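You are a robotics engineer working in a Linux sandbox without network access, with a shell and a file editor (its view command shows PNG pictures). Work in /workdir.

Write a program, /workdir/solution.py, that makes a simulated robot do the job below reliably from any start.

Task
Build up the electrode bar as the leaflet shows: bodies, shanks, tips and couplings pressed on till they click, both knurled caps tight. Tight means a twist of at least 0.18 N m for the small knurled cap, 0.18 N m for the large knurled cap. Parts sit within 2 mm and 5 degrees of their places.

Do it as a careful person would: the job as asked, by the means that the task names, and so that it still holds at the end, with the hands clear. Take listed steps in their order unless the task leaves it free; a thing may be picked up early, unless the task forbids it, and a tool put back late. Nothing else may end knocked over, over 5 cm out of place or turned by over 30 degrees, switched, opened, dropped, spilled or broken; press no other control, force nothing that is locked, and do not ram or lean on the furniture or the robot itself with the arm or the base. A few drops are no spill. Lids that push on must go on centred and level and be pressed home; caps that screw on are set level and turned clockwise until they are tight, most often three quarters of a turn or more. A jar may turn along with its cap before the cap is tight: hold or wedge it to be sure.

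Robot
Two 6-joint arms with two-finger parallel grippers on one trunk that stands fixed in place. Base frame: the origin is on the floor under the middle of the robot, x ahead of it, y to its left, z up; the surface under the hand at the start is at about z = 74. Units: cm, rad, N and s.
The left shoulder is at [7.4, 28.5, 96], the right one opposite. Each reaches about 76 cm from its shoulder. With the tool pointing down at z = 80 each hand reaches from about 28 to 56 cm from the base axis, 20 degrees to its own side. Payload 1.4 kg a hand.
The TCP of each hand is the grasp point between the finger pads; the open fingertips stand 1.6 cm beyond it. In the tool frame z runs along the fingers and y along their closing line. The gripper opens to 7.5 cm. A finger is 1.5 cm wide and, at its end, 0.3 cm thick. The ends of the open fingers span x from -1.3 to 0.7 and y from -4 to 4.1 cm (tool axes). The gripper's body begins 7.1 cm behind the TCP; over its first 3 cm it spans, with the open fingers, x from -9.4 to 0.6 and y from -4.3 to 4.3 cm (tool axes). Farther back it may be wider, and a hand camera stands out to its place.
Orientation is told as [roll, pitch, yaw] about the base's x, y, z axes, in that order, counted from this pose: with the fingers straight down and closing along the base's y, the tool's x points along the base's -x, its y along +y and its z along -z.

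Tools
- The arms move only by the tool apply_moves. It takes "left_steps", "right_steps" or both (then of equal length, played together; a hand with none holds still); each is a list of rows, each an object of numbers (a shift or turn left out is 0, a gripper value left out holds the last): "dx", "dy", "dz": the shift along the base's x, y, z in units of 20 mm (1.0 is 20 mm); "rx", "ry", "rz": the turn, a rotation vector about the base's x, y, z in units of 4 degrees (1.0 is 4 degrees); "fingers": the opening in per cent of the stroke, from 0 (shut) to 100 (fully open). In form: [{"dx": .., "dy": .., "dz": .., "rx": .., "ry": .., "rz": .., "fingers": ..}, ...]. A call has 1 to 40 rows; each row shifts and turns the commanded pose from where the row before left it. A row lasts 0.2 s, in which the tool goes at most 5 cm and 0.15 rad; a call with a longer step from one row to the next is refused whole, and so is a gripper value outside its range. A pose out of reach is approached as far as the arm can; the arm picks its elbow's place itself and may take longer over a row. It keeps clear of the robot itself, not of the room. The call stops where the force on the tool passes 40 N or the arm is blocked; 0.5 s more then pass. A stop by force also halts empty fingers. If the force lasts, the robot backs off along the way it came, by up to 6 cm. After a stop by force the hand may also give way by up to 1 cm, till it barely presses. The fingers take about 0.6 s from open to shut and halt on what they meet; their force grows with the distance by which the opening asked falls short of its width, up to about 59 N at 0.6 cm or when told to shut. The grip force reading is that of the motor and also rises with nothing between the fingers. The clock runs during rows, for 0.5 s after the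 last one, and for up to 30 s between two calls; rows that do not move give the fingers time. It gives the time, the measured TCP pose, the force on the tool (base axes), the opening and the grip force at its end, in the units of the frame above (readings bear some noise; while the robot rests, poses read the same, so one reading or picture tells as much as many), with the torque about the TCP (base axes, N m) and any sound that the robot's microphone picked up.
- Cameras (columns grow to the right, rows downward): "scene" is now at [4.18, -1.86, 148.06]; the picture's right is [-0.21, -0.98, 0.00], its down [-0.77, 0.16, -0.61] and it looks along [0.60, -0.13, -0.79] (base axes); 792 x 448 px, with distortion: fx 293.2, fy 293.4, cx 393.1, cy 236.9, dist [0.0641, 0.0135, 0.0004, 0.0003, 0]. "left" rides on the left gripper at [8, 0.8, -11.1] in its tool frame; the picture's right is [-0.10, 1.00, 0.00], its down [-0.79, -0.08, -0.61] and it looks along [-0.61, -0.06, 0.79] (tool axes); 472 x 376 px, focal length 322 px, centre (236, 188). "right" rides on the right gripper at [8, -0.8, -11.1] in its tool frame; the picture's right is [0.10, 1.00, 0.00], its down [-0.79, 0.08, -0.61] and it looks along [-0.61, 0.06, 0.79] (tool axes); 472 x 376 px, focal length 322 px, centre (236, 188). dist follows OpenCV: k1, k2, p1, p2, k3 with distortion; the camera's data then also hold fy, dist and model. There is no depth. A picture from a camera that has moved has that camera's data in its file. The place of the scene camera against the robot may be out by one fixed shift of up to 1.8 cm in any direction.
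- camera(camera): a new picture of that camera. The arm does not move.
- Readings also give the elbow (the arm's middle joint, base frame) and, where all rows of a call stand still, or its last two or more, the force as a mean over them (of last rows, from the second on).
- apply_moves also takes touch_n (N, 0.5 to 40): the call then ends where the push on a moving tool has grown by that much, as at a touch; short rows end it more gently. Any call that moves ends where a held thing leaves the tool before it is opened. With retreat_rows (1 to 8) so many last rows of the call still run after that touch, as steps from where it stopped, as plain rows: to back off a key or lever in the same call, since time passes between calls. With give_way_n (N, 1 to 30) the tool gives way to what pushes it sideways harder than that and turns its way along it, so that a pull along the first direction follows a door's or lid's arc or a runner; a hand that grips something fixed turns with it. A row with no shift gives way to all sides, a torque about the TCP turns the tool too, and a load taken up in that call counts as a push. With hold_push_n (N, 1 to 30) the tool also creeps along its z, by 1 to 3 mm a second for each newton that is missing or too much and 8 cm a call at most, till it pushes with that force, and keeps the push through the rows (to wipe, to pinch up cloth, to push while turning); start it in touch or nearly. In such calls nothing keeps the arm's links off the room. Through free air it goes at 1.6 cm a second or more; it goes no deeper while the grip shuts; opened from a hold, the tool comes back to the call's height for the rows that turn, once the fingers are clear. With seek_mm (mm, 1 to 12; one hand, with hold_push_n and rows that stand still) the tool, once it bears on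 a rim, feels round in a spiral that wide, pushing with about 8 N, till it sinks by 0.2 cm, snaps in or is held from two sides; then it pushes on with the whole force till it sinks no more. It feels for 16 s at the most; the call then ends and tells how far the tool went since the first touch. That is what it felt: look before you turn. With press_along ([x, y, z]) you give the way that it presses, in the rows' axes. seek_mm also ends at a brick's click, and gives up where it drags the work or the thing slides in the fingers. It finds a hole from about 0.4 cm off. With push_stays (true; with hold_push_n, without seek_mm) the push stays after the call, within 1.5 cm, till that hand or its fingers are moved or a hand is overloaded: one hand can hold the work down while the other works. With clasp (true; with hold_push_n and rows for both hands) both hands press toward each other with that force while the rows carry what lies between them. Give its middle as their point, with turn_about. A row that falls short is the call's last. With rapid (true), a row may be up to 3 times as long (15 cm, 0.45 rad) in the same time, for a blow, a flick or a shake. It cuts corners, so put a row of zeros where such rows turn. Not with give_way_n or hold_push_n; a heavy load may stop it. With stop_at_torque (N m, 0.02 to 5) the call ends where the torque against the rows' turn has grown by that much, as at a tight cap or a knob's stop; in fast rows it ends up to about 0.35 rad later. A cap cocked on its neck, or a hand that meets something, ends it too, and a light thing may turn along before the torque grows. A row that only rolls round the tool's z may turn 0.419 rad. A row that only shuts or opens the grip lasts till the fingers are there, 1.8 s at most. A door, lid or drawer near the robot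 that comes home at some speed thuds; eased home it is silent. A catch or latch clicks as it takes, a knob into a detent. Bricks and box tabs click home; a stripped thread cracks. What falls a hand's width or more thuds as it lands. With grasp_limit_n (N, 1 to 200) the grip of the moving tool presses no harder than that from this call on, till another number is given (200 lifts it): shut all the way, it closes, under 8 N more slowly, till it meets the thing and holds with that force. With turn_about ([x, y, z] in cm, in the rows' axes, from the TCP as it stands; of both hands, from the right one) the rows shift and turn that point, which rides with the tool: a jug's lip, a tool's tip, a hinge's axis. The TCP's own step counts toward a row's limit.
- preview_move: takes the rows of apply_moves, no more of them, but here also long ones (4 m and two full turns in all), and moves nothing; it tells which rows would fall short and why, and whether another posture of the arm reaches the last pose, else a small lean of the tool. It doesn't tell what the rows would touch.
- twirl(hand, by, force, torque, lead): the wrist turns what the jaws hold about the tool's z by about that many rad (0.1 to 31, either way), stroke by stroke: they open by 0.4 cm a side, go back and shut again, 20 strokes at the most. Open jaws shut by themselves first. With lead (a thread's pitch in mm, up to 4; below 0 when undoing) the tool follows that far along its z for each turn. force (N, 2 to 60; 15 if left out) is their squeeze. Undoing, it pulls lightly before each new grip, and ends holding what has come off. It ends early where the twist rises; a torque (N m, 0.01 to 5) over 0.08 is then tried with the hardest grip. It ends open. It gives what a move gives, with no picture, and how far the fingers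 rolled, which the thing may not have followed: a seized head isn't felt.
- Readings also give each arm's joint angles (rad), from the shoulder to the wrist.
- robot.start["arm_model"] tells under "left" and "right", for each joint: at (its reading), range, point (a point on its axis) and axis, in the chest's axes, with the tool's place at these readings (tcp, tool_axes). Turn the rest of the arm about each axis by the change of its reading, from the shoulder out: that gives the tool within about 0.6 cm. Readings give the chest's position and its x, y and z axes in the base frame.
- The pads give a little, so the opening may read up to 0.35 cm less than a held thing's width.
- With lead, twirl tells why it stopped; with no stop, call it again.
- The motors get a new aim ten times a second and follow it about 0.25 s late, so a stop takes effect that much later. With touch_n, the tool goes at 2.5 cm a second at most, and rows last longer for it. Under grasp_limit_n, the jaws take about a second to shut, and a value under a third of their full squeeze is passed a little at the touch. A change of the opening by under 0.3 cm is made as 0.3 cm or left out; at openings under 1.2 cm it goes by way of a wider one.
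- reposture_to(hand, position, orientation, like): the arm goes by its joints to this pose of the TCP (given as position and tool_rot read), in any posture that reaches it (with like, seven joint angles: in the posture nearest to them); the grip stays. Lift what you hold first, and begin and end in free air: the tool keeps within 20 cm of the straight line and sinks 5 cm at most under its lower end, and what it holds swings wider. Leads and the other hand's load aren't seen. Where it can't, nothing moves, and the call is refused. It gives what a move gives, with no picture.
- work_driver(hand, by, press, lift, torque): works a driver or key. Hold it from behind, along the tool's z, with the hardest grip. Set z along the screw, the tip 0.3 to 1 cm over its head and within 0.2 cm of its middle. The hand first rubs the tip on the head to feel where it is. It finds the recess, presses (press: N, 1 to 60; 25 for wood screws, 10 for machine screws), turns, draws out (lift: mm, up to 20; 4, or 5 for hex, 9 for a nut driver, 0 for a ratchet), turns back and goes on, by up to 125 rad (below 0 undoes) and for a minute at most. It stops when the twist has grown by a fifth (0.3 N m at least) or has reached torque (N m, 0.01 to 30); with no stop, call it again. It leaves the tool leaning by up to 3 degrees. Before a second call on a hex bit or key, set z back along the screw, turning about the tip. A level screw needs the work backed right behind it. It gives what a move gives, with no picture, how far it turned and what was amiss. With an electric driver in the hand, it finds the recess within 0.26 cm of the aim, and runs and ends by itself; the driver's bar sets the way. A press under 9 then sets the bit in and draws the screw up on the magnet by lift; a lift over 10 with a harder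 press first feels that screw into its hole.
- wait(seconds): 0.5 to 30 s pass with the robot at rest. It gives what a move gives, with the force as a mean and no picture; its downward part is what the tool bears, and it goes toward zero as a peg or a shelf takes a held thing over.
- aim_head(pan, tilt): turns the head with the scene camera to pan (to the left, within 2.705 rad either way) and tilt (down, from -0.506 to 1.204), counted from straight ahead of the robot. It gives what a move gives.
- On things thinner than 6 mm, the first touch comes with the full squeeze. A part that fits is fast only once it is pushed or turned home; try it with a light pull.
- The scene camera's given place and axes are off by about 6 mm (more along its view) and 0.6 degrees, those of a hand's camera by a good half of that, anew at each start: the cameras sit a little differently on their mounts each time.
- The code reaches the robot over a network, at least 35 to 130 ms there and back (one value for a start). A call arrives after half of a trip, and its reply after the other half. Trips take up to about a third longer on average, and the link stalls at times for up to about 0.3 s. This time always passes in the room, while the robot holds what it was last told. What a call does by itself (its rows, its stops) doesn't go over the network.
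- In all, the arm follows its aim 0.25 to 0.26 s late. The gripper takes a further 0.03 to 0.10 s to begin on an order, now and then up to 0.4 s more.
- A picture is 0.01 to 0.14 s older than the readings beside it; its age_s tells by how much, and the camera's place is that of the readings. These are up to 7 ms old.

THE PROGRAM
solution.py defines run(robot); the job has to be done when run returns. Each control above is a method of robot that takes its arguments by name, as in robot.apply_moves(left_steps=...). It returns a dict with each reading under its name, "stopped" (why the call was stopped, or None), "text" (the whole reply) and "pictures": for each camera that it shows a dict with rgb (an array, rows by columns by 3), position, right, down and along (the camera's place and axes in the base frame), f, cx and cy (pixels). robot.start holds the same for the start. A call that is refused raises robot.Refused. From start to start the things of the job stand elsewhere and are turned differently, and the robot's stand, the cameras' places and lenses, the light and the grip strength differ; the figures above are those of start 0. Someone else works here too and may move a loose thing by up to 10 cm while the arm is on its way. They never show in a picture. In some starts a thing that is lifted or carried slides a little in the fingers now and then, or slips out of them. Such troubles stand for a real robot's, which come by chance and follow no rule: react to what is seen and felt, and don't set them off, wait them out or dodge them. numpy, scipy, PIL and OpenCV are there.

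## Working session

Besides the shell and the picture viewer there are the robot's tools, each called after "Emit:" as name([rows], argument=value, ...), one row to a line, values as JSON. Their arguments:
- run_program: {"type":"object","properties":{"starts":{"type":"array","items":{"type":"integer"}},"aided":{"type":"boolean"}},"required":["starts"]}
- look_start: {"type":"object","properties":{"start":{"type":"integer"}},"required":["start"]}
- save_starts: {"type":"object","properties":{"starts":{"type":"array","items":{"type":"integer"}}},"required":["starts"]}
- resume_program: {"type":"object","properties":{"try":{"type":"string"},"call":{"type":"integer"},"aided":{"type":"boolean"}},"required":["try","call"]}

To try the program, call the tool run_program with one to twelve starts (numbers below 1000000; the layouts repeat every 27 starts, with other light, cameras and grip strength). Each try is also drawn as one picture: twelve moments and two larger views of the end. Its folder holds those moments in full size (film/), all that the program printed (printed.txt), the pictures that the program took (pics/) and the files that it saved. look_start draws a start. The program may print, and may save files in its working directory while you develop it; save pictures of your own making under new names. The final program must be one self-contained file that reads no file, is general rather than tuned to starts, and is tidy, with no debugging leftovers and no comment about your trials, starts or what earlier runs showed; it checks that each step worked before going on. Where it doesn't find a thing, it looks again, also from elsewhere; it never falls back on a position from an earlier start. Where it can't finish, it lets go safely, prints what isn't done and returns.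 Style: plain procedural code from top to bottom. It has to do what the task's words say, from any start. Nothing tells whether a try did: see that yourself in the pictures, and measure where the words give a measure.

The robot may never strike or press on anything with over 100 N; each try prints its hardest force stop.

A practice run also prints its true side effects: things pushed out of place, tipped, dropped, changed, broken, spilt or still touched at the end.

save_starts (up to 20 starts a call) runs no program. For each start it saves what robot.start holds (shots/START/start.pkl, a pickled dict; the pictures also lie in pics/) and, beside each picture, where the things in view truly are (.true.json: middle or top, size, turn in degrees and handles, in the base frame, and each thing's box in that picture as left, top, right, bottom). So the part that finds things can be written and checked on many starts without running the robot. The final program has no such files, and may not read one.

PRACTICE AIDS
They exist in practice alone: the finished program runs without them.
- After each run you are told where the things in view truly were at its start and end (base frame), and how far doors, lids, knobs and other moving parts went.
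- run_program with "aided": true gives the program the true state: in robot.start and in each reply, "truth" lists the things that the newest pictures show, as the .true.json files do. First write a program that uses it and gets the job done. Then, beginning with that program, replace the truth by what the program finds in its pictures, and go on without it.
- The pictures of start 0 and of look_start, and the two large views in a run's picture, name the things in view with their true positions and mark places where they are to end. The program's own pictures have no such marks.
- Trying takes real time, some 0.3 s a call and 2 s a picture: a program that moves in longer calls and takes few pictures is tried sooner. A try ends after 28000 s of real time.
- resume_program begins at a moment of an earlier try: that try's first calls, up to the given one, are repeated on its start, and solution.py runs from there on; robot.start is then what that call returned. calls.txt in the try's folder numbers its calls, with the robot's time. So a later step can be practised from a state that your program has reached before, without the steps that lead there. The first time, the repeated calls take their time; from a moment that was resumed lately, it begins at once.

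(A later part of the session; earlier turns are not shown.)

```bash
cd /workdir; ls; wc -l src/*; cat build.sh; cat src/p1_base.py
```

```text
__pycache__
barfit.py
build.sh
calls.py
dev.py
dev_m.py
dev_survey.py
dev_x1.py
dig.py
ed.py
harness.py
kfit.py
kin.py
lib.py
mont.py
moved.py
pics
runs
shots
solution.py
src
start0
tmp
tr.py
vis.py
   239 src/p1_base.py
   400 src/p2_cam.py
   395 src/p3_things.py
   207 src/p4_room.py
   212 src/p5_plan.py
   188 src/p6_look.py
   425 src/p7_act.py
  2066 total
#!/bin/bash
# build.sh [devfiles]: with devfiles, the dev harness is appended; without, the lines marked #D are left out
cd /workdir
if [ -n "$1" ]; then cat src/p*.py | sed 's/^def run(robot)/def main(robot)/' > solution.py; cat "$@" harness.py >> solution.py; else cat src/p*.py | grep -v '  #D$' > solution.py; fi
python3 -c "import ast;ast.parse(open('solution.py').read())" && wc -l solution.py; python3 -m pyflakes solution.py 2>/dev/null | head
"""Builds up the electrode bar: bodies, bushes, pins, caps, tubes, shanks, tips and couplings.

Lengths are in cm and angles in rad. A pose is a pair (position, rotation matrix) in the base frame.
"""
from itertools import product

import cv2
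import numpy as np
from scipy.spatial import ConvexHull
from scipy.spatial.transform import Rotation

# ---------------------------------------------------------------------------------------------- the robot

SIDE = {'left': 1.0, 'right': -1.0}
OTHER = {'left': 'right', 'right': 'left'}
UP = np.array([0.0, 0.0, 1.0])
TOOL_DOWN = np.diag([-1.0, 1.0, -1.0])
JOINT_LOW = np.array([-2.583, -1.535, 0.035, -1.535, 0.035, -2.059])
JOINT_HIGH = np.array([3.019, 2.059, 3.054, 1.535, 3.106, 2.059])
JOINT_PLAY = np.radians([0.13, 0.0, 0.0, 0.0, 0.06, 0.04])
JOINT_LAG = np.radians([0.14, 0.42, 0.25, 0.15, 0.28, 0.22])
JOINT_STIFFNESS = np.array([80.0, 80.0, 80.0, 10.0, 10.0, 10.0])
UPPER_ARM, FOREARM, WRIST, FOREARM_BEND = 26.4, 25.22, 7.38, 0.2402
WRIST_TO_TCP = np.array([4.35, 0.0, 16.67])
STROKE = 7.5
TABLE = 74.0

WORLD = {}      # the robot, the bar, the furniture and the parts, as they are known now
ARM = {}        # for each hand: readings, command, calibration and what it holds


class Trouble(Exception):
    """A step didn't work; the caller may try it again."""


def unit(v):
    return v / np.maximum(np.linalg.norm(v, axis=-1, keepdims=True), 1e-9)


def turn(v):
    return Rotation.from_rotvec(v).as_matrix()


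def turn_vector(m):
    return Rotation.from_matrix(m).as_rotvec()


def about(axis, angle):
    """Rotation matrices about a coordinate axis, for one angle or an array of them."""
    angle = np.asarray(angle, float)
    i, j = (axis + 1) % 3, (axis + 2) % 3
    m = np.zeros(angle.shape + (3, 3))
    m[..., axis, axis] = 1
    m[..., i, i] = m[..., j, j] = np.cos(angle)
    m[..., j, i] = np.sin(angle)
    m[..., i, j] = -np.sin(angle)
    return m


def nearest_rotation(m):
    u, _, v = np.linalg.svd(m)
    return u @ v


def axis_frame(axis):
    """A rotation whose z is the given axis."""
    x = unit(np.cross(UP if abs(axis[2]) < 0.9 else [0, 1.0, 0], axis))
    return np.array([x, np.cross(axis, x), axis]).T


def angle_between(a, b):
    return np.arccos(np.clip(np.dot(a, b), -1, 1))


def tool_rotation(yaw, lean=0.0, roll=0.0):
    """Fingers down, turned by yaw, with the closing line tilted by roll, and leaning away from the camera's side."""
    return about(2, yaw) @ about(0, roll) @ about(1, -np.asarray(lean)) @ TOOL_DOWN


def chain(hand, q):
    """The tool's pose, and a point and the axis of each joint."""
    s = SIDE[hand]
    plane = about(2, -s * q[0])
    base = np.array([6, 30 * s, 96.0])
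    shoulder = base + 2 * plane[:, 0]
    elbow = shoulder + UPPER_ARM * (plane @ about(1, q[1]))[:, 2]
    wrist = elbow + FOREARM * (plane @ about(1, q[1] + q[2] - FOREARM_BEND))[:, 2]
    link = plane @ about(1, q[1] + q[2] + q[3])
    centre = wrist + WRIST * link[:, 2]
    rot = link @ about(0, -s * (q[4] - np.pi / 2)) @ about(2, -s * q[5])
    points = np.array([base, shoulder, elbow, wrist, centre, centre])
    axes = np.array([-s * UP, plane[:, 1], plane[:, 1], plane[:, 1], -s * link[:, 0], -s * rot[:, 2]])
    return centre + rot @ WRIST_TO_TCP, rot, points, axes


def forward(hand, q):
    return chain(hand, q)[:2]


def inverse(hand, pos, rot):
    """Joint angles for one pose or an array of poses. Out of reach, the elbow is straight."""
    s = SIDE[hand]
    d = pos - rot @ WRIST_TO_TCP - [6, 30 * s, 96.0]
    swing = np.arctan2(d[..., 1], d[..., 0])
    m = about(2, -swing) @ rot
    pitch = np.arctan2(m[..., 0, 2], m[..., 2, 2]) % (2 * np.pi)
    side = -np.arcsin(np.clip(m[..., 1, 2], -1, 1))
    m = about(0, -side) @ about(1, -pitch) @ m
    roll = np.arctan2(m[..., 1, 0], m[..., 0, 0])
    x = np.hypot(d[..., 0], d[..., 1]) - 2 - WRIST * np.sin(pitch)
    z = d[..., 2] - WRIST * np.cos(pitch)
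    span = np.hypot(x, z)
    bend = np.arccos(np.clip((span ** 2 - UPPER_ARM ** 2 - FOREARM ** 2) / (2 * UPPER_ARM * FOREARM), -1, 1))
    lift = np.arctan2(x, z) - np.arctan2(FOREARM * np.sin(bend), UPPER_ARM + FOREARM * np.cos(bend))
    elbow = bend + FOREARM_BEND
    return np.stack(np.broadcast_arrays(-s * swing, lift, elbow, pitch - lift - elbow, np.pi / 2 - s * side, -s * roll), -1)


def true_chain(hand, q):
    """The chain as it truly stands at these readings."""
    pos, rot, points, axes = chain(hand, q + ARM[hand]['offset'])
    return pos + ARM[hand]['shift'], rot, points + ARM[hand]['shift'], axes


def readings_for(hand, pos, rot):
    """The joint readings at which the tool is truly at this pose."""
    return inverse(hand, pos - ARM[hand]['shift'], rot) - ARM[hand]['offset']


def ease(hand, pos, rot):
    """How well the arm reaches a pose: below 0 not at all, from 1 on with room to spare."""
    q = readings_for(hand, pos, rot)
    room = np.minimum(q - JOINT_LOW, JOINT_HIGH - q)
    room[..., 4] -= 0.25
    room[..., 2] = np.minimum(q[..., 2] - FOREARM_BEND - 0.2, 2.85 - q[..., 2]) / 2
    eye = pos + rot @ ARM[hand]['mount'][0]
    from_trunk = np.hypot(eye[..., 0] - 6, np.maximum(np.abs(eye[..., 1]) - 30, 0)) - 10.5
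    return np.minimum((room.min(-1) - 0.05) / 0.2, from_trunk / 2)


# ---------------------------------------------------------------------------------------------- moving

def note(reply):
    """Keeps the readings of a reply, and counts the fits that click home or pop loose."""
    heard = str(reply.get('heard'))
    WORLD['clicks'] += heard.count('snap') - heard.count('pop')
    WORLD['popped'] |= 'pop' in heard
    for hand, arm in ARM.items():
        if hand + '_position' not in reply:
            continue
        rot = Rotation.from_euler('xyz', reply[hand + '_tool_rot']).as_matrix() @ TOOL_DOWN
        arm['read'] = (np.array(reply[hand + '_position'], float), rot)
        q = inverse(hand, *arm['read'])
        arm['slack'] = np.clip(arm['slack'] - (q - arm.get('q', q)), -JOINT_PLAY, JOINT_PLAY)
        arm['q'] = q
        arm['gap'] = reply[hand + '_finger_gap']
        arm['force'] = np.array(reply[hand + '_force'], float)
    return reply


def pose(hand):
    """Where the tool truly is."""
    arm = ARM[hand]
    return true_chain(hand, arm['q'] + arm['slack'])[:2]


def command_for(hand, q):
    """The command under which the soft joints come to these readings, with the weight that the hand bears."""
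    pos, rot, points, axes = true_chain(hand, q)
    levers = np.cross(axes, pos + rot @ ARM[hand]['bearing'] - points)[:, 2] / 100
    return forward(hand, q + levers * ARM[hand]['weight'] / JOINT_STIFFNESS)


def straight(start, end, step):
    """The poses along a straight line."""
    spin = turn_vector(end[1] @ start[1].T)
    count = int(max(np.linalg.norm(end[0] - start[0]) / step, np.linalg.norm(spin) / 0.145)) + 1
    return [(start[0] + t * (end[0] - start[0]), turn(t * spin) @ start[1]) for t in np.arange(1, count + 1) / count]


def jointwise(hand, q0, q1):
    """The commands along an even movement of the joints."""
    fine = [forward(hand, q0 + t * (q1 - q0)) for t in np.linspace(0, 1, 9)]
    longest = max(max(np.linalg.norm(a[0] - b[0]) / 4.2, np.linalg.norm(turn_vector(a[1] @ b[1].T)) / 0.135)
                  for a, b in zip(fine, fine[1:]))
    count = int(8 * longest) + 1
    return [command_for(hand, q0 + t * (q1 - q0)) for t in np.arange(1, count + 1) / count]


def play(hand, path, gap=None, **options):
    """Leads a hand's command along a path. After a stop the command is where the hand is."""
    arm, rows = ARM[hand], []
    for station in path:
        for pos, rot in straight(arm['command'], station, 4.8):
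            step = np.r_[(pos - arm['command'][0]) / 2, np.degrees(turn_vector(rot @ arm['command'][1].T)) / 4]
            rows.append(dict(zip(('dx', 'dy', 'dz', 'rx', 'ry', 'rz'), step.tolist())))
            if gap is not None:
                rows[-1]['fingers'] = float(np.clip(100 * gap / STROKE, 0, 100))
            arm['command'] = (pos, rot)
    for first in range(0, len(rows), 40):
        reply = note(WORLD['robot'].apply_moves(**{hand + '_steps': rows[first:first + 40]}, **options))
        if reply['stopped'] or 'out of reach' in reply['text']:
            arm['command'] = arm['read']
            break
    return reply


def must(reply):
    if reply['stopped']:
        raise Trouble(reply['stopped'])


def follow(hand, poses, gap=None, pause=0, **options):
    """Leads the tool through poses nearby, pushing each joint by as much as its friction makes it lag."""
    arm = ARM[hand]
    angles = np.array([readings_for(hand, *station) for station in poses])
    way = angles[-1] - arm['q'] - arm['slack']
    extra = arm['trim'] + (JOINT_LAG + JOINT_PLAY) * np.clip(2 * way / JOINT_LAG, -1, 1)
    path = [command_for(hand, q + extra) for q in angles]
    return play(hand, path + path[-1:] * pause, gap, **options)


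def move(hand, pos, rot, gap=None, step=2.0, pause=0, **options):
    return follow(hand, straight(pose(hand), (pos, rot), step), gap, pause, **options)


def reach(hand, pos, rot, tolerance, point=np.zeros(3), step=2.0):
    """Moves to a pose nearby, and corrects till a point of the tool is there. Its height matters least."""
    arm = ARM[hand]
    for _ in range(6):
        must(move(hand, pos, rot, step=step, pause=1))
        now, step = pose(hand), 0.15
        if np.linalg.norm((now[0] - pos + (now[1] - rot) @ point) * [1, 1, 0.4]) < tolerance:
            break
        arm['trim'] = np.clip(arm['trim'] + 0.4 * (readings_for(hand, pos, rot) - arm['q'] - arm['slack']), -0.03, 0.03)


def stay(hand, rows=2, gap=None, **options):
    return play(hand, [ARM[hand]['command']] * rows, gap, **options)
```

```bash
cd /workdir; cat src/p2_cam.py
```

```text
# ---------------------------------------------------------------------------------------------- pictures

FINGER_OUTLINE = np.array([[-4.54, 0.175, -3.04], [-0.757, -0.02, 1.31], [0.45, 0.013, 1.665], [0.545, 0.265, 1.63],
                           [0.62, 0.754, -1.208], [0.64, 1.733, -3.606]])


def nominal_mount(hand):
    """The pose of a hand's camera in its tool frame, by design."""
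    s = SIDE[hand]
    axes = [[-0.0975 * s, 0.9952, 0], [-0.7872, -0.077 * s, -0.6118], [-0.6089, -0.0596 * s, 0.791]]
    return np.array([8.04, 0.79 * s, -11.03]), nearest_rotation(np.array(axes).T)


def make_view(name, picture):
    """A picture with its camera's pose and the state of the hands."""
    axes = nearest_rotation(np.array([picture['right'], picture['down'], picture['along']], float).T)
    view = dict(name=name, pos=np.array(picture['position'], float), rot=axes, f=picture['f'],
                centre=np.array([picture['cx'], picture['cy']]) - 0.5, dist=picture.get('dist'),
                image=cv2.GaussianBlur(picture['rgb'].astype(np.float32), (0, 0), 0.6),
                hands={hand: (arm['q'] + arm['slack'], arm['gap']) for hand, arm in ARM.items()})
    place_view(view)
    return view


def place_view(view):
    """Sets the hands' and the camera's poses by the present calibration."""
    view['tools'] = {hand: true_chain(hand, q)[:2] for hand, (q, _) in view['hands'].items()}
    if view['name'] in ARM:
        pos, rot = view['tools'][view['name']]
        mount_pos, mount_rot = ARM[view['name']]['mount']
        view['pos'], view['rot'] = pos + rot @ mount_pos, rot @ mount_rot
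    elif 'head' in WORLD:
        view['pos'], view['rot'] = compose(WORLD['bar'], *WORLD['head'])


def photograph(name):
    return make_view(name, note(WORLD['robot'].camera(camera=name))['pictures'][name])


def project(view, points):
    local = (points - view['pos']) @ view['rot']
    flat = local[..., :2] / np.maximum(local[..., 2:], 0.5)
    if view['dist'] is not None:
        r2 = np.minimum((flat ** 2).sum(-1, keepdims=True), 4)
        flat = flat * (1 + view['dist'][0] * r2 + view['dist'][1] * r2 ** 2)
    return flat * view['f'] + view['centre']


def at_height(view, pixels, height):
    """The points at this height that the pixels show."""
    bent = flat = (np.asarray(pixels, float) - view['centre']) / view['f']
    for _ in range(0 if view['dist'] is None else 6):
        r2 = (flat ** 2).sum(-1, keepdims=True)
        flat = bent / (1 + view['dist'][0] * r2 + view['dist'][1] * r2 ** 2)
    rays = np.concatenate([flat, np.ones(flat.shape[:-1] + (1,))], -1) @ view['rot'].T
    return view['pos'] + rays * ((height - view['pos'][2]) / np.minimum(rays[..., 2:], -0.02))


def sample(image, pixels):
    grid = pixels.reshape(len(pixels), -1, 2).astype(np.float32)
    values = cv2.remap(image, grid[..., 0], grid[..., 1], cv2.INTER_LINEAR, borderMode=cv2.BORDER_REPLICATE)
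    return values.reshape(pixels.shape[:-1] + image.shape[2:])


def unmasked(mask, pixels):
    """Which pixels lie in the picture and off the mask."""
    inside = ((pixels > 2) & (pixels < np.array(mask.shape[::-1]) - 3)).all(-1)
    index = np.rint(pixels * inside[..., None]).astype(int)
    return inside & (mask[index[..., 1], index[..., 0]] == 0)


def paint(mask, view, pieces, value=1):
    """Fills the outlines of convex pieces, each given by its corners."""
    for piece in pieces:
        piece = piece[(piece - view['pos']) @ view['rot'][:, 2] > 1]
        if len(piece) > 2:
            corners = np.rint(np.clip(project(view, piece), -3000, 3000) * 8).astype(np.int32)
            cv2.fillConvexPoly(mask, cv2.convexHull(corners), value, shift=3)
    return mask


def grown(mask, pixels):
    return cv2.dilate(mask, cv2.getStructuringElement(cv2.MORPH_ELLIPSE, (2 * pixels + 1,) * 2))


def framed(mask):
    """The mask with a border, in which things are cut off."""
    return np.pad(mask[14:-14, 14:-14], 14, constant_values=1)


def box_corners(low, high):
    return np.array([[x, y, z] for x in (low[0], high[0]) for y in (low[1], high[1]) for z in (low[2], high[2])], float)


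def hand_pieces(gap, with_camera):
    """The gripper as convex pieces in its tool frame."""
    tip = np.array([[0.45, 0, 1.6], [-0.65, 0, 1.6], [0.45, 0.3, 1.6], [-0.65, 0.3, 1.6]])
    knee = np.array([[0.62, 0, -1.2], [-3.1, 0, -1.2], [0.62, 0.76, -1.2], [-3.1, 0.76, -1.2]])
    root = np.array([[0.7, 0, -5.8], [-7.4, 0, -5.8], [0.7, 2.7, -5.8], [-7.4, 2.7, -5.8]])
    foot = box_corners((-9.4, 0, -9), (0.3, 2.7, -7.2))
    pieces = [(np.vstack(pair) + [0, gap / 2, 0]) * [1, s, 1]
              for pair in ((tip, knee), (knee, root), (root, foot)) for s in (1, -1)]
    pieces += [box_corners((-9.4, -5.2, -11), (0.3, 5.2, -7.2)), box_corners((-9.4, -3.3, -9), (0.9, 3.3, -6.5))]
    if with_camera:
        camera = box_corners((-0.95, -1.75, -0.95), (0.95, 1.75, 0.95)) @ about(1, 0.66) + [8.9, 0, -11.85]
        pieces += [box_corners((-7.6, -3.2, -27), (-1.1, 3.2, -11)), box_corners((-1, -1.2, -12.8), (8, 1.2, -11.4)), camera]
    return pieces


def arm_mask(view, margin=2):
    """The pixels that show the robot."""
    mask = np.zeros(view['image'].shape[:2], np.uint8)
    for hand, (q, gap) in view['hands'].items():
        pos, rot = view['tools'][hand]
        paint(mask, view, [pos + piece @ rot.T for piece in hand_pieces(gap, hand != view['name'])])
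        if hand != view['name']:
            joints = true_chain(hand, q)[2]
            cube = box_corners((-4.5,) * 3, (4.5,) * 3)
            paint(mask, view, [np.vstack([a + cube, b + cube]) for a, b in zip(joints[1:4], joints[2:5])])
    return grown(mask, margin)


def edge_normals(view, points, along, outward):
    """Where edge points lie in the picture, and their outward normals there."""
    pixels = project(view, points)
    normals = unit((project(view, points + 0.01 * along) - pixels)[:, ::-1] * [1, -1])
    return pixels, normals * np.sign(((project(view, points + 0.01 * outward) - pixels) * normals).sum(1))[:, None]


def find_edges(image, pixels, normals, reach, polarity):
    """How far along each normal the best edge lies, and its strength. The colour must change by the polarity."""
    offsets = np.arange(-reach - 1, reach + 1.01, 0.5)
    line = pixels[:, None] + offsets[:, None] * normals[:, None]
    aside = (normals[:, ::-1] * [1, -1])[:, None]
    profile = (sample(image, line) + sample(image, line + aside) + sample(image, line - aside)) / 3
    change, offsets = profile[:, 2:] - profile[:, :-2], offsets[1:-1]
    size = np.linalg.norm(change, axis=2) * ((change * polarity[:, None]).sum(2) >= 0)
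    peaks = np.zeros_like(size)
    peaks[:, 1:-1] = size[:, 1:-1] * (size[:, 1:-1] >= size[:, 2:]) * (size[:, 1:-1] > size[:, :-2])
    best = np.argmax(np.minimum(peaks, 25) * np.exp(-(offsets / reach) ** 2), 1).clip(1, len(offsets) - 2)
    a, b, c = (size[np.arange(len(best)), best + i] for i in (-1, 0, 1))
    return offsets[best] + 0.25 * np.clip((a - c) / np.minimum(a - 2 * b + c, -1e-3), -1, 1), peaks[np.arange(len(best)), best]


def edge_slopes(view, points, normals, pivot):
    """How far edge points move along their normals as they are shifted, or turned about the pivot."""
    local = (points - view['pos']) @ view['rot']
    depth = local[:, 2:]
    slope = np.hstack([normals, -(normals * local[:, :2]).sum(1, keepdims=True) / depth]) * view['f'] / depth @ view['rot'].T
    return np.hstack([slope, np.cross(points - pivot, slope)])


def robust_step(slopes, shifts, strengths, reach, prior, so_far):
    """The change of the unknowns that suits most edges, its information matrix and the share of edges that agree."""
    step = np.zeros(slopes.shape[1])
    trust = np.minimum(strengths / 12, 1) * (strengths > 3)
    for scale in np.maximum(np.array([0.5, 0.3, 0.15, 0.15]) * reach, 0.5):
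        weights = 0.2 * trust / (1 + ((shifts - slopes @ step) / scale) ** 2) ** 2 / scale ** 2
        information = slopes.T @ (slopes * weights[:, None])
        step = np.linalg.solve(information + prior, slopes.T @ (weights * shifts) - prior @ so_far)
    return step, information, np.mean((np.abs(shifts - slopes @ step) < 0.9) & (strengths > 3))


def spread(*sigmas):
    return np.diag(1 / np.array(sigmas, float) ** 2)


def fit_mount(hand, views):
    """Finds how the camera sits on the hand, from where its pictures show the open fingers."""
    views = [view for view in views if view['hands'][hand][1] > 1]
    counts = (14, 4, 3, 7, 12)
    line = np.vstack([a + (b - a) * (np.arange(n)[:, None] + 0.5) / n
                      for a, b, n in zip(FINGER_OUTLINE, FINGER_OUTLINE[1:], counts)])
    along = np.repeat(np.diff(FINGER_OUTLINE, axis=0), counts, axis=0)
    inner = np.arange(len(line)) < sum(counts[:2])
    nominal = nominal_mount(hand)

    def finger_edges(view, mount):
        gap = view['hands'][hand][1]
        seen = ~inner | (gap > 2.5)
        camera = dict(view, pos=mount[0], rot=mount[1])
        for s in (1, -1):
            points = (line[seen] + [0, gap / 2, 0]) * [1, s, 1]
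            pixels = project(camera, points)
            ahead = project(camera, points + 0.01 * along[seen] * [1, s, 1]) - pixels
            yield camera, points, pixels, unit(ahead[:, ::-1] * [s, -s])

    shifts = np.stack(np.meshgrid(*[np.arange(-0.9, 0.91, 0.1)] * 3), -1).reshape(-1, 3)
    score = -8 * (shifts ** 2).sum(1)
    for view in views:
        bright = np.log(view['image'].sum(2) + 20)
        for camera, points, _, normals in finger_edges(view, nominal):
            pixels = project(camera, points - shifts[:, None])
            score += np.clip(sample(bright, pixels + 2 * normals) - sample(bright, pixels - 2 * normals), -0.3, 0.3).sum(1)
    mount = (nominal[0] + shifts[np.argmax(score)], nominal[1])
    for reach in (4, 3, 2, 2):
        found = [(-edge_slopes(camera, points, normals, mount[0]),
                  *find_edges(view['image'], pixels, normals, reach, np.ones((len(points), 3))))
                 for view in views for camera, points, pixels, normals in finger_edges(view, mount)]
        so_far = np.r_[mount[0] - nominal[0], turn_vector(mount[1] @ nominal[1].T)]
        step, information, _ = robust_step(*map(np.concatenate, zip(*found)), reach, spread(.3, .3, .3, .004, .004, .004), so_far)
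        mount = (mount[0] + step[:3], turn(step[3:]) @ mount[1])
    ARM[hand]['mount'] = mount
    ARM[hand]['mount seen'] = (so_far + step, information + spread(.3, .3, .3, .004, .004, .004))


# ---------------------------------------------------------------------------------------------- the bar

BAR_HALF = np.array([2.4, 15.66])
BAR_TOP = 4.2
PLATE_HALF = np.array([4.83, 16.52])
PLATE_TOP = 0.8
HOLES = {'IN': (13.8, 0.5), 'LONG': (9.2, 0.81), 'SMALL': (3.2, 0.81),
         'LARGE': (-3.2, 0.81), 'SHORT': (-9.2, 0.81), 'OUT': (-13.8, 0.5)}


def bar_edge_table():
    """Points on the bar's edges, each with its direction, outward side, face and colour change."""
    rows = []

    def add(a, b, outward, face, polarity):
        a, b = np.array(a, float), np.array(b, float)
        count = max(2, round(np.linalg.norm(b - a) / 0.5))
        rows.extend((a + (b - a) * (i + 0.5) / count, unit(b - a), outward, face, polarity) for i in range(count))

    for half, z, on_top, polarity in ((BAR_HALF, BAR_TOP, True, (-1, 0, 0)), (BAR_HALF, PLATE_TOP, False, (-1, 0.5, 0.5)),
                                      (PLATE_HALF, PLATE_TOP, True, (0, 0, 0))):
        x, y = half
        for s in (1, -1):
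            add((s * x, -y, z), (s * x, y, z), (s, 0, 0), UP if on_top else (s, 0, 0), polarity)
            add((-x, s * y, z), (x, s * y, z), (0, s, 0), UP if on_top else (0, s, 0), polarity)
    for y, radius in HOLES.values():
        for angle in np.arange(16) * np.pi / 8:
            out = np.array([np.cos(angle), np.sin(angle), 0])
            rows.append(([0, y, BAR_TOP] + radius * out, np.cross(UP, out), out, UP, (0, 0, 0)))
        for s in (1, -1) if radius > 0.6 else ():
            x, z = -BAR_HALF[0], 3.24 + 0.69 * s
            add((x, y - 1.83, z), (x, y + 1.83, z), (0, 0, s), (-1, 0, 0), (0, -1, -1))
            add((x, y + 1.83 * s, 2.55), (x, y + 1.83 * s, 3.93), (0, s, 0), (-1, 0, 0), (0, -1, -1))
    return np.array([[np.array(v, float) for v in row] for row in rows]).transpose(1, 0, 2)


BAR_EDGES = bar_edge_table()


def hidden_by_box(points, eye, low, high):
    rays = np.where(np.abs(eye - points) < 1e-9, 1e-9, eye - points)
    a, b = (low - points) / rays, (high - points) / rays
    enter, leave = np.minimum(a, b).max(-1), np.maximum(a, b).min(-1)
    return (leave > enter) & (leave > 0) & (enter < 1)


def copper_evidence(view):
    """For each pixel, from -1 to 1: is it redder than the bench and the robot? Glare may be copper too."""
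    log = np.log(view['image'] + 8)
    glare = np.minimum((view['image'][..., 0] - 240) / 10, 0.3)
    return np.clip(np.maximum((log[..., 0] - log[..., 1] - 0.15) * 6, glare), -1, 1)


def camera_on_bar(view):
    """The view with its camera's pose in the bar's frame."""
    pos, rot = WORLD['bar']
    return dict(view, pos=rot.T @ (view['pos'] - pos), rot=rot.T @ view['rot'])


def aimed_at_bar(camera, mask):
    """An uncalibrated camera, turned till the bar's outline covers the copper in its picture."""
    copper = cv2.resize(copper_evidence(camera) * (mask == 0), None, fx=0.25, fy=0.25, interpolation=cv2.INTER_AREA)
    corners = box_corners((*-BAR_HALF, PLATE_TOP), (*BAR_HALF, BAR_TOP))
    turns = np.stack(np.meshgrid(np.arange(-9, 10), np.arange(-9, 10), np.arange(-8, 9, 2)), -1).reshape(-1, 3)
    rots = camera['rot'] @ turn(np.radians(turns))
    scores = -0.3 * (turns ** 2).sum(1)
    for i, rot in enumerate(rots):
        outline = cv2.convexHull((4 * (project(dict(camera, rot=rot), corners) - 1.5)).astype(np.int32))
        scores[i] += (copper * cv2.fillConvexPoly(np.zeros(copper.shape, np.uint8), outline, 1, shift=4)).sum()
    return dict(camera, rot=rots[np.argmax(scores)])


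def fit_bar(camera, mask, reaches, prior):
    """Moves a camera, given in the bar's frame, till the bar's edges fit. Gives the agreement and the information."""
    points, along, outward, faces, polarity = BAR_EDGES
    start = camera['pos'], camera['rot']
    for reach in reaches:
        pixels, normals = edge_normals(camera, points, along, outward)
        seen = (unit(camera['pos'] - points) * faces).sum(1) > 0.2
        seen &= ~hidden_by_box(points, camera['pos'], np.r_[0.02 - BAR_HALF, 0], np.r_[BAR_HALF, BAR_TOP] - 0.02)
        seen &= unmasked(mask, pixels) & ((points - camera['pos']) @ camera['rot'][:, 2] > 3)
        if seen.sum() < 30:
            return 0.0, None
        shifts, strengths = find_edges(camera['image'], pixels[seen], normals[seen], reach, polarity[seen])
        so_far = np.r_[camera['pos'] - start[0], turn_vector(camera['rot'] @ start[1].T)]
        slopes = -edge_slopes(camera, points[seen], normals[seen], camera['pos'])
        step, information, agreement = robust_step(slopes, shifts, strengths, reach, prior, so_far)
        camera['pos'], camera['rot'] = camera['pos'] + step[:3], turn(step[3:]) @ camera['rot']
    return agreement, information


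def bench_grid(height, cell):
    x, y = np.meshgrid(np.arange(22, 90, cell), np.arange(-76, 60, cell), indexing='ij')
    return np.stack([x, y, np.full(x.shape, float(height))], -1)


def laid_out(view, channel, places):
    """What a channel of the picture holds at these places, or 0 where they are out of view."""
    pixels = project(view, places)
    return sample(channel.astype(np.float32), pixels) * unmasked(np.zeros(channel.shape), pixels)


def best_rectangle(evidence, places, half, yaws):
    """The middle and the yaw of the rectangle that covers most evidence on a map, and the share that it covers."""
    cell = places[1, 0, 0] - places[0, 0, 0]
    reach = int(np.hypot(*half) / cell) + 1
    grid = np.stack(np.meshgrid(*[np.arange(-reach, reach + 1) * cell] * 2, indexing='ij'), -1)
    best = (-np.inf,)
    for yaw in yaws:
        kernel = (np.abs(grid @ about(2, yaw)[:2, :2]) < half).all(-1).astype(np.float32)
        cover = cv2.filter2D(evidence.astype(np.float32), -1, kernel / kernel.sum(), borderType=cv2.BORDER_CONSTANT)
        index = np.unravel_index(np.argmax(cover), cover.shape)
        best = max(best, (cover[index], yaw, tuple(places[index][:2])))
    return np.array(best[2]), best[1], best[0]


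def find_bar(view):
    """Looks for the bar in a picture from the head, and measures the camera's pose against it."""
    places, mask = bench_grid(TABLE + BAR_TOP - 1, 0.4), arm_mask(view)
    copper = laid_out(view, copper_evidence(view) * (mask == 0), places)
    middle, yaw, share = best_rectangle(copper, places, BAR_HALF, np.radians(np.arange(-60, 61, 2)))
    if share > 0.5:
        WORLD['bar'] = (np.r_[middle, TABLE], about(2, yaw))
        camera = camera_on_bar(view)
        fit_bar(camera, mask, (8, 6, 4, 3, 2, 2), spread(1.5, 1.5, 1.5, .01, .01, .01))
        WORLD['head'] = camera['pos'], camera['rot']
    return share > 0.5


def calibrate():
    """Fits the bar's pose and each arm's joint offsets, shift and camera mount to all sightings of the bar."""
    for _ in range(3):
        bar_pos, bar_rot = WORLD['bar']
        matrix, vector = np.zeros((34, 34)), np.zeros(34)

        def add(slopes, weight, error):
            matrix[:] += slopes.T @ weight @ slopes
            vector[:] += slopes.T @ weight @ error

        unknown = np.eye(34)
        if 'floor' in WORLD:
            add(unknown[:4], spread(1e-3, 1e-3, 1e-3, 1e-4), np.zeros(4))
        add(unknown[:4], spread(3, 3, 0.05, 0.1), np.array([0, 0, TABLE - bar_pos[2], 0]))
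        for i, (hand, arm) in enumerate(ARM.items()):
            joints, shift, mount = np.split(unknown[4 + 15 * i:19 + 15 * i], (6, 9))
            nominal, (seen, information) = nominal_mount(hand), arm['mount seen']
            add(joints, spread(0.008, 0.01, 0.014, 0.05, 0.05, 0.05), -arm['offset'])
            add(mount, information, seen - np.r_[arm['mount'][0] - nominal[0], turn_vector(arm['mount'][1] @ nominal[1].T)])
            home = np.array([35, 25 * SIDE[hand], 90.0])
            pos, _, points, axes = true_chain(hand, inverse(hand, home, TOOL_DOWN))
            add(np.cross(axes, pos - points).T @ joints + shift, spread(0.6, 0.6, 0.6), home - pos)
            for q, camera_pos, camera_rot, covariance in arm['sightings']:
                pos, rot, points, axes = true_chain(hand, q)
                eye = pos + rot @ arm['mount'][0]
                measured = bar_pos + bar_rot @ camera_pos
                error = np.r_[measured - eye, turn_vector(bar_rot @ camera_rot @ (rot @ arm['mount'][1]).T)]
                slopes = np.hstack([np.cross(axes, eye - points), axes]).T @ joints + np.kron(np.eye(2), rot) @ mount
                slopes[:3] += shift - unknown[:3]
                slopes[:, 3] = -np.r_[np.cross(UP, measured - bar_pos), UP]
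                both = np.kron(np.eye(2), bar_rot)
                weight = np.linalg.inv(both @ covariance @ both.T + np.diag([0.06 ** 2] * 3 + [0.0025 ** 2] * 3))
                add(slopes, weight / (1 + error @ weight @ error / 20 * (len(arm['sightings']) > 3)), error)
        step = np.linalg.solve(matrix, vector)
        WORLD['bar'] = (bar_pos + step[:3], about(2, step[3]) @ bar_rot)
        for arm, change in zip(ARM.values(), step[4:].reshape(2, 15)):
            arm['offset'], arm['shift'] = arm['offset'] + change[:6], arm['shift'] + change[6:9]
            arm['mount'] = (arm['mount'][0] + change[9:12], turn(change[12:]) @ arm['mount'][1])


def sight_bar(view, mask):
    """Measures a hand camera's pose against the bar and keeps the sighting. Gives that camera, or None.

    The long edges fit anywhere along the bar, so the fit is begun at several places along it.
    """
    arm, starts, fits = ARM[view['name']], [camera_on_bar(view)], []
    span, leeway, least = (1.0, 0.02, 0.55) if arm['calibrated'] else (2.5, 0.05, 0.78)
    if not arm['calibrated']:
        starts.append(aimed_at_bar(starts[0], mask))
        for start in starts:
            fit_bar(start, mask, (12, 10, 8, 6), spread(1.5, 1.5, 1.5, .1, .1, .1))
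    for start, shift in product(starts, np.arange(-span, span + 0.1, 0.5)):
        camera = dict(start, pos=start['pos'] + [0, shift, 0])
        agreement, information = fit_bar(camera, mask, (8, 5, 3, 2, 2), spread(*[25 * leeway] * 3, *[leeway] * 3))
        fits.append((agreement - 0.04 * (arm['calibrated'] and shift != 0), information, camera))
    agreement, information, camera = max(fits, key=lambda fit: fit[0])
    WORLD['last fits'] = [(fit[0], fit[2]['pos'][1] - starts[0]['pos'][1]) for fit in fits]  #D
    if agreement < least:
        return None
    doubt = max(abs(fit[2]['pos'][1] - camera['pos'][1]) for fit in fits if fit[0] > agreement - 0.04)
    covariance = np.linalg.inv(information + spread(2, 2, 2, .2, .2, .2)) + np.diag([0, doubt ** 2, 0, 0, 0, 0])
    arm['sightings'].append((view['hands'][view['name']][0], camera['pos'], camera['rot'], covariance))
    return camera
```

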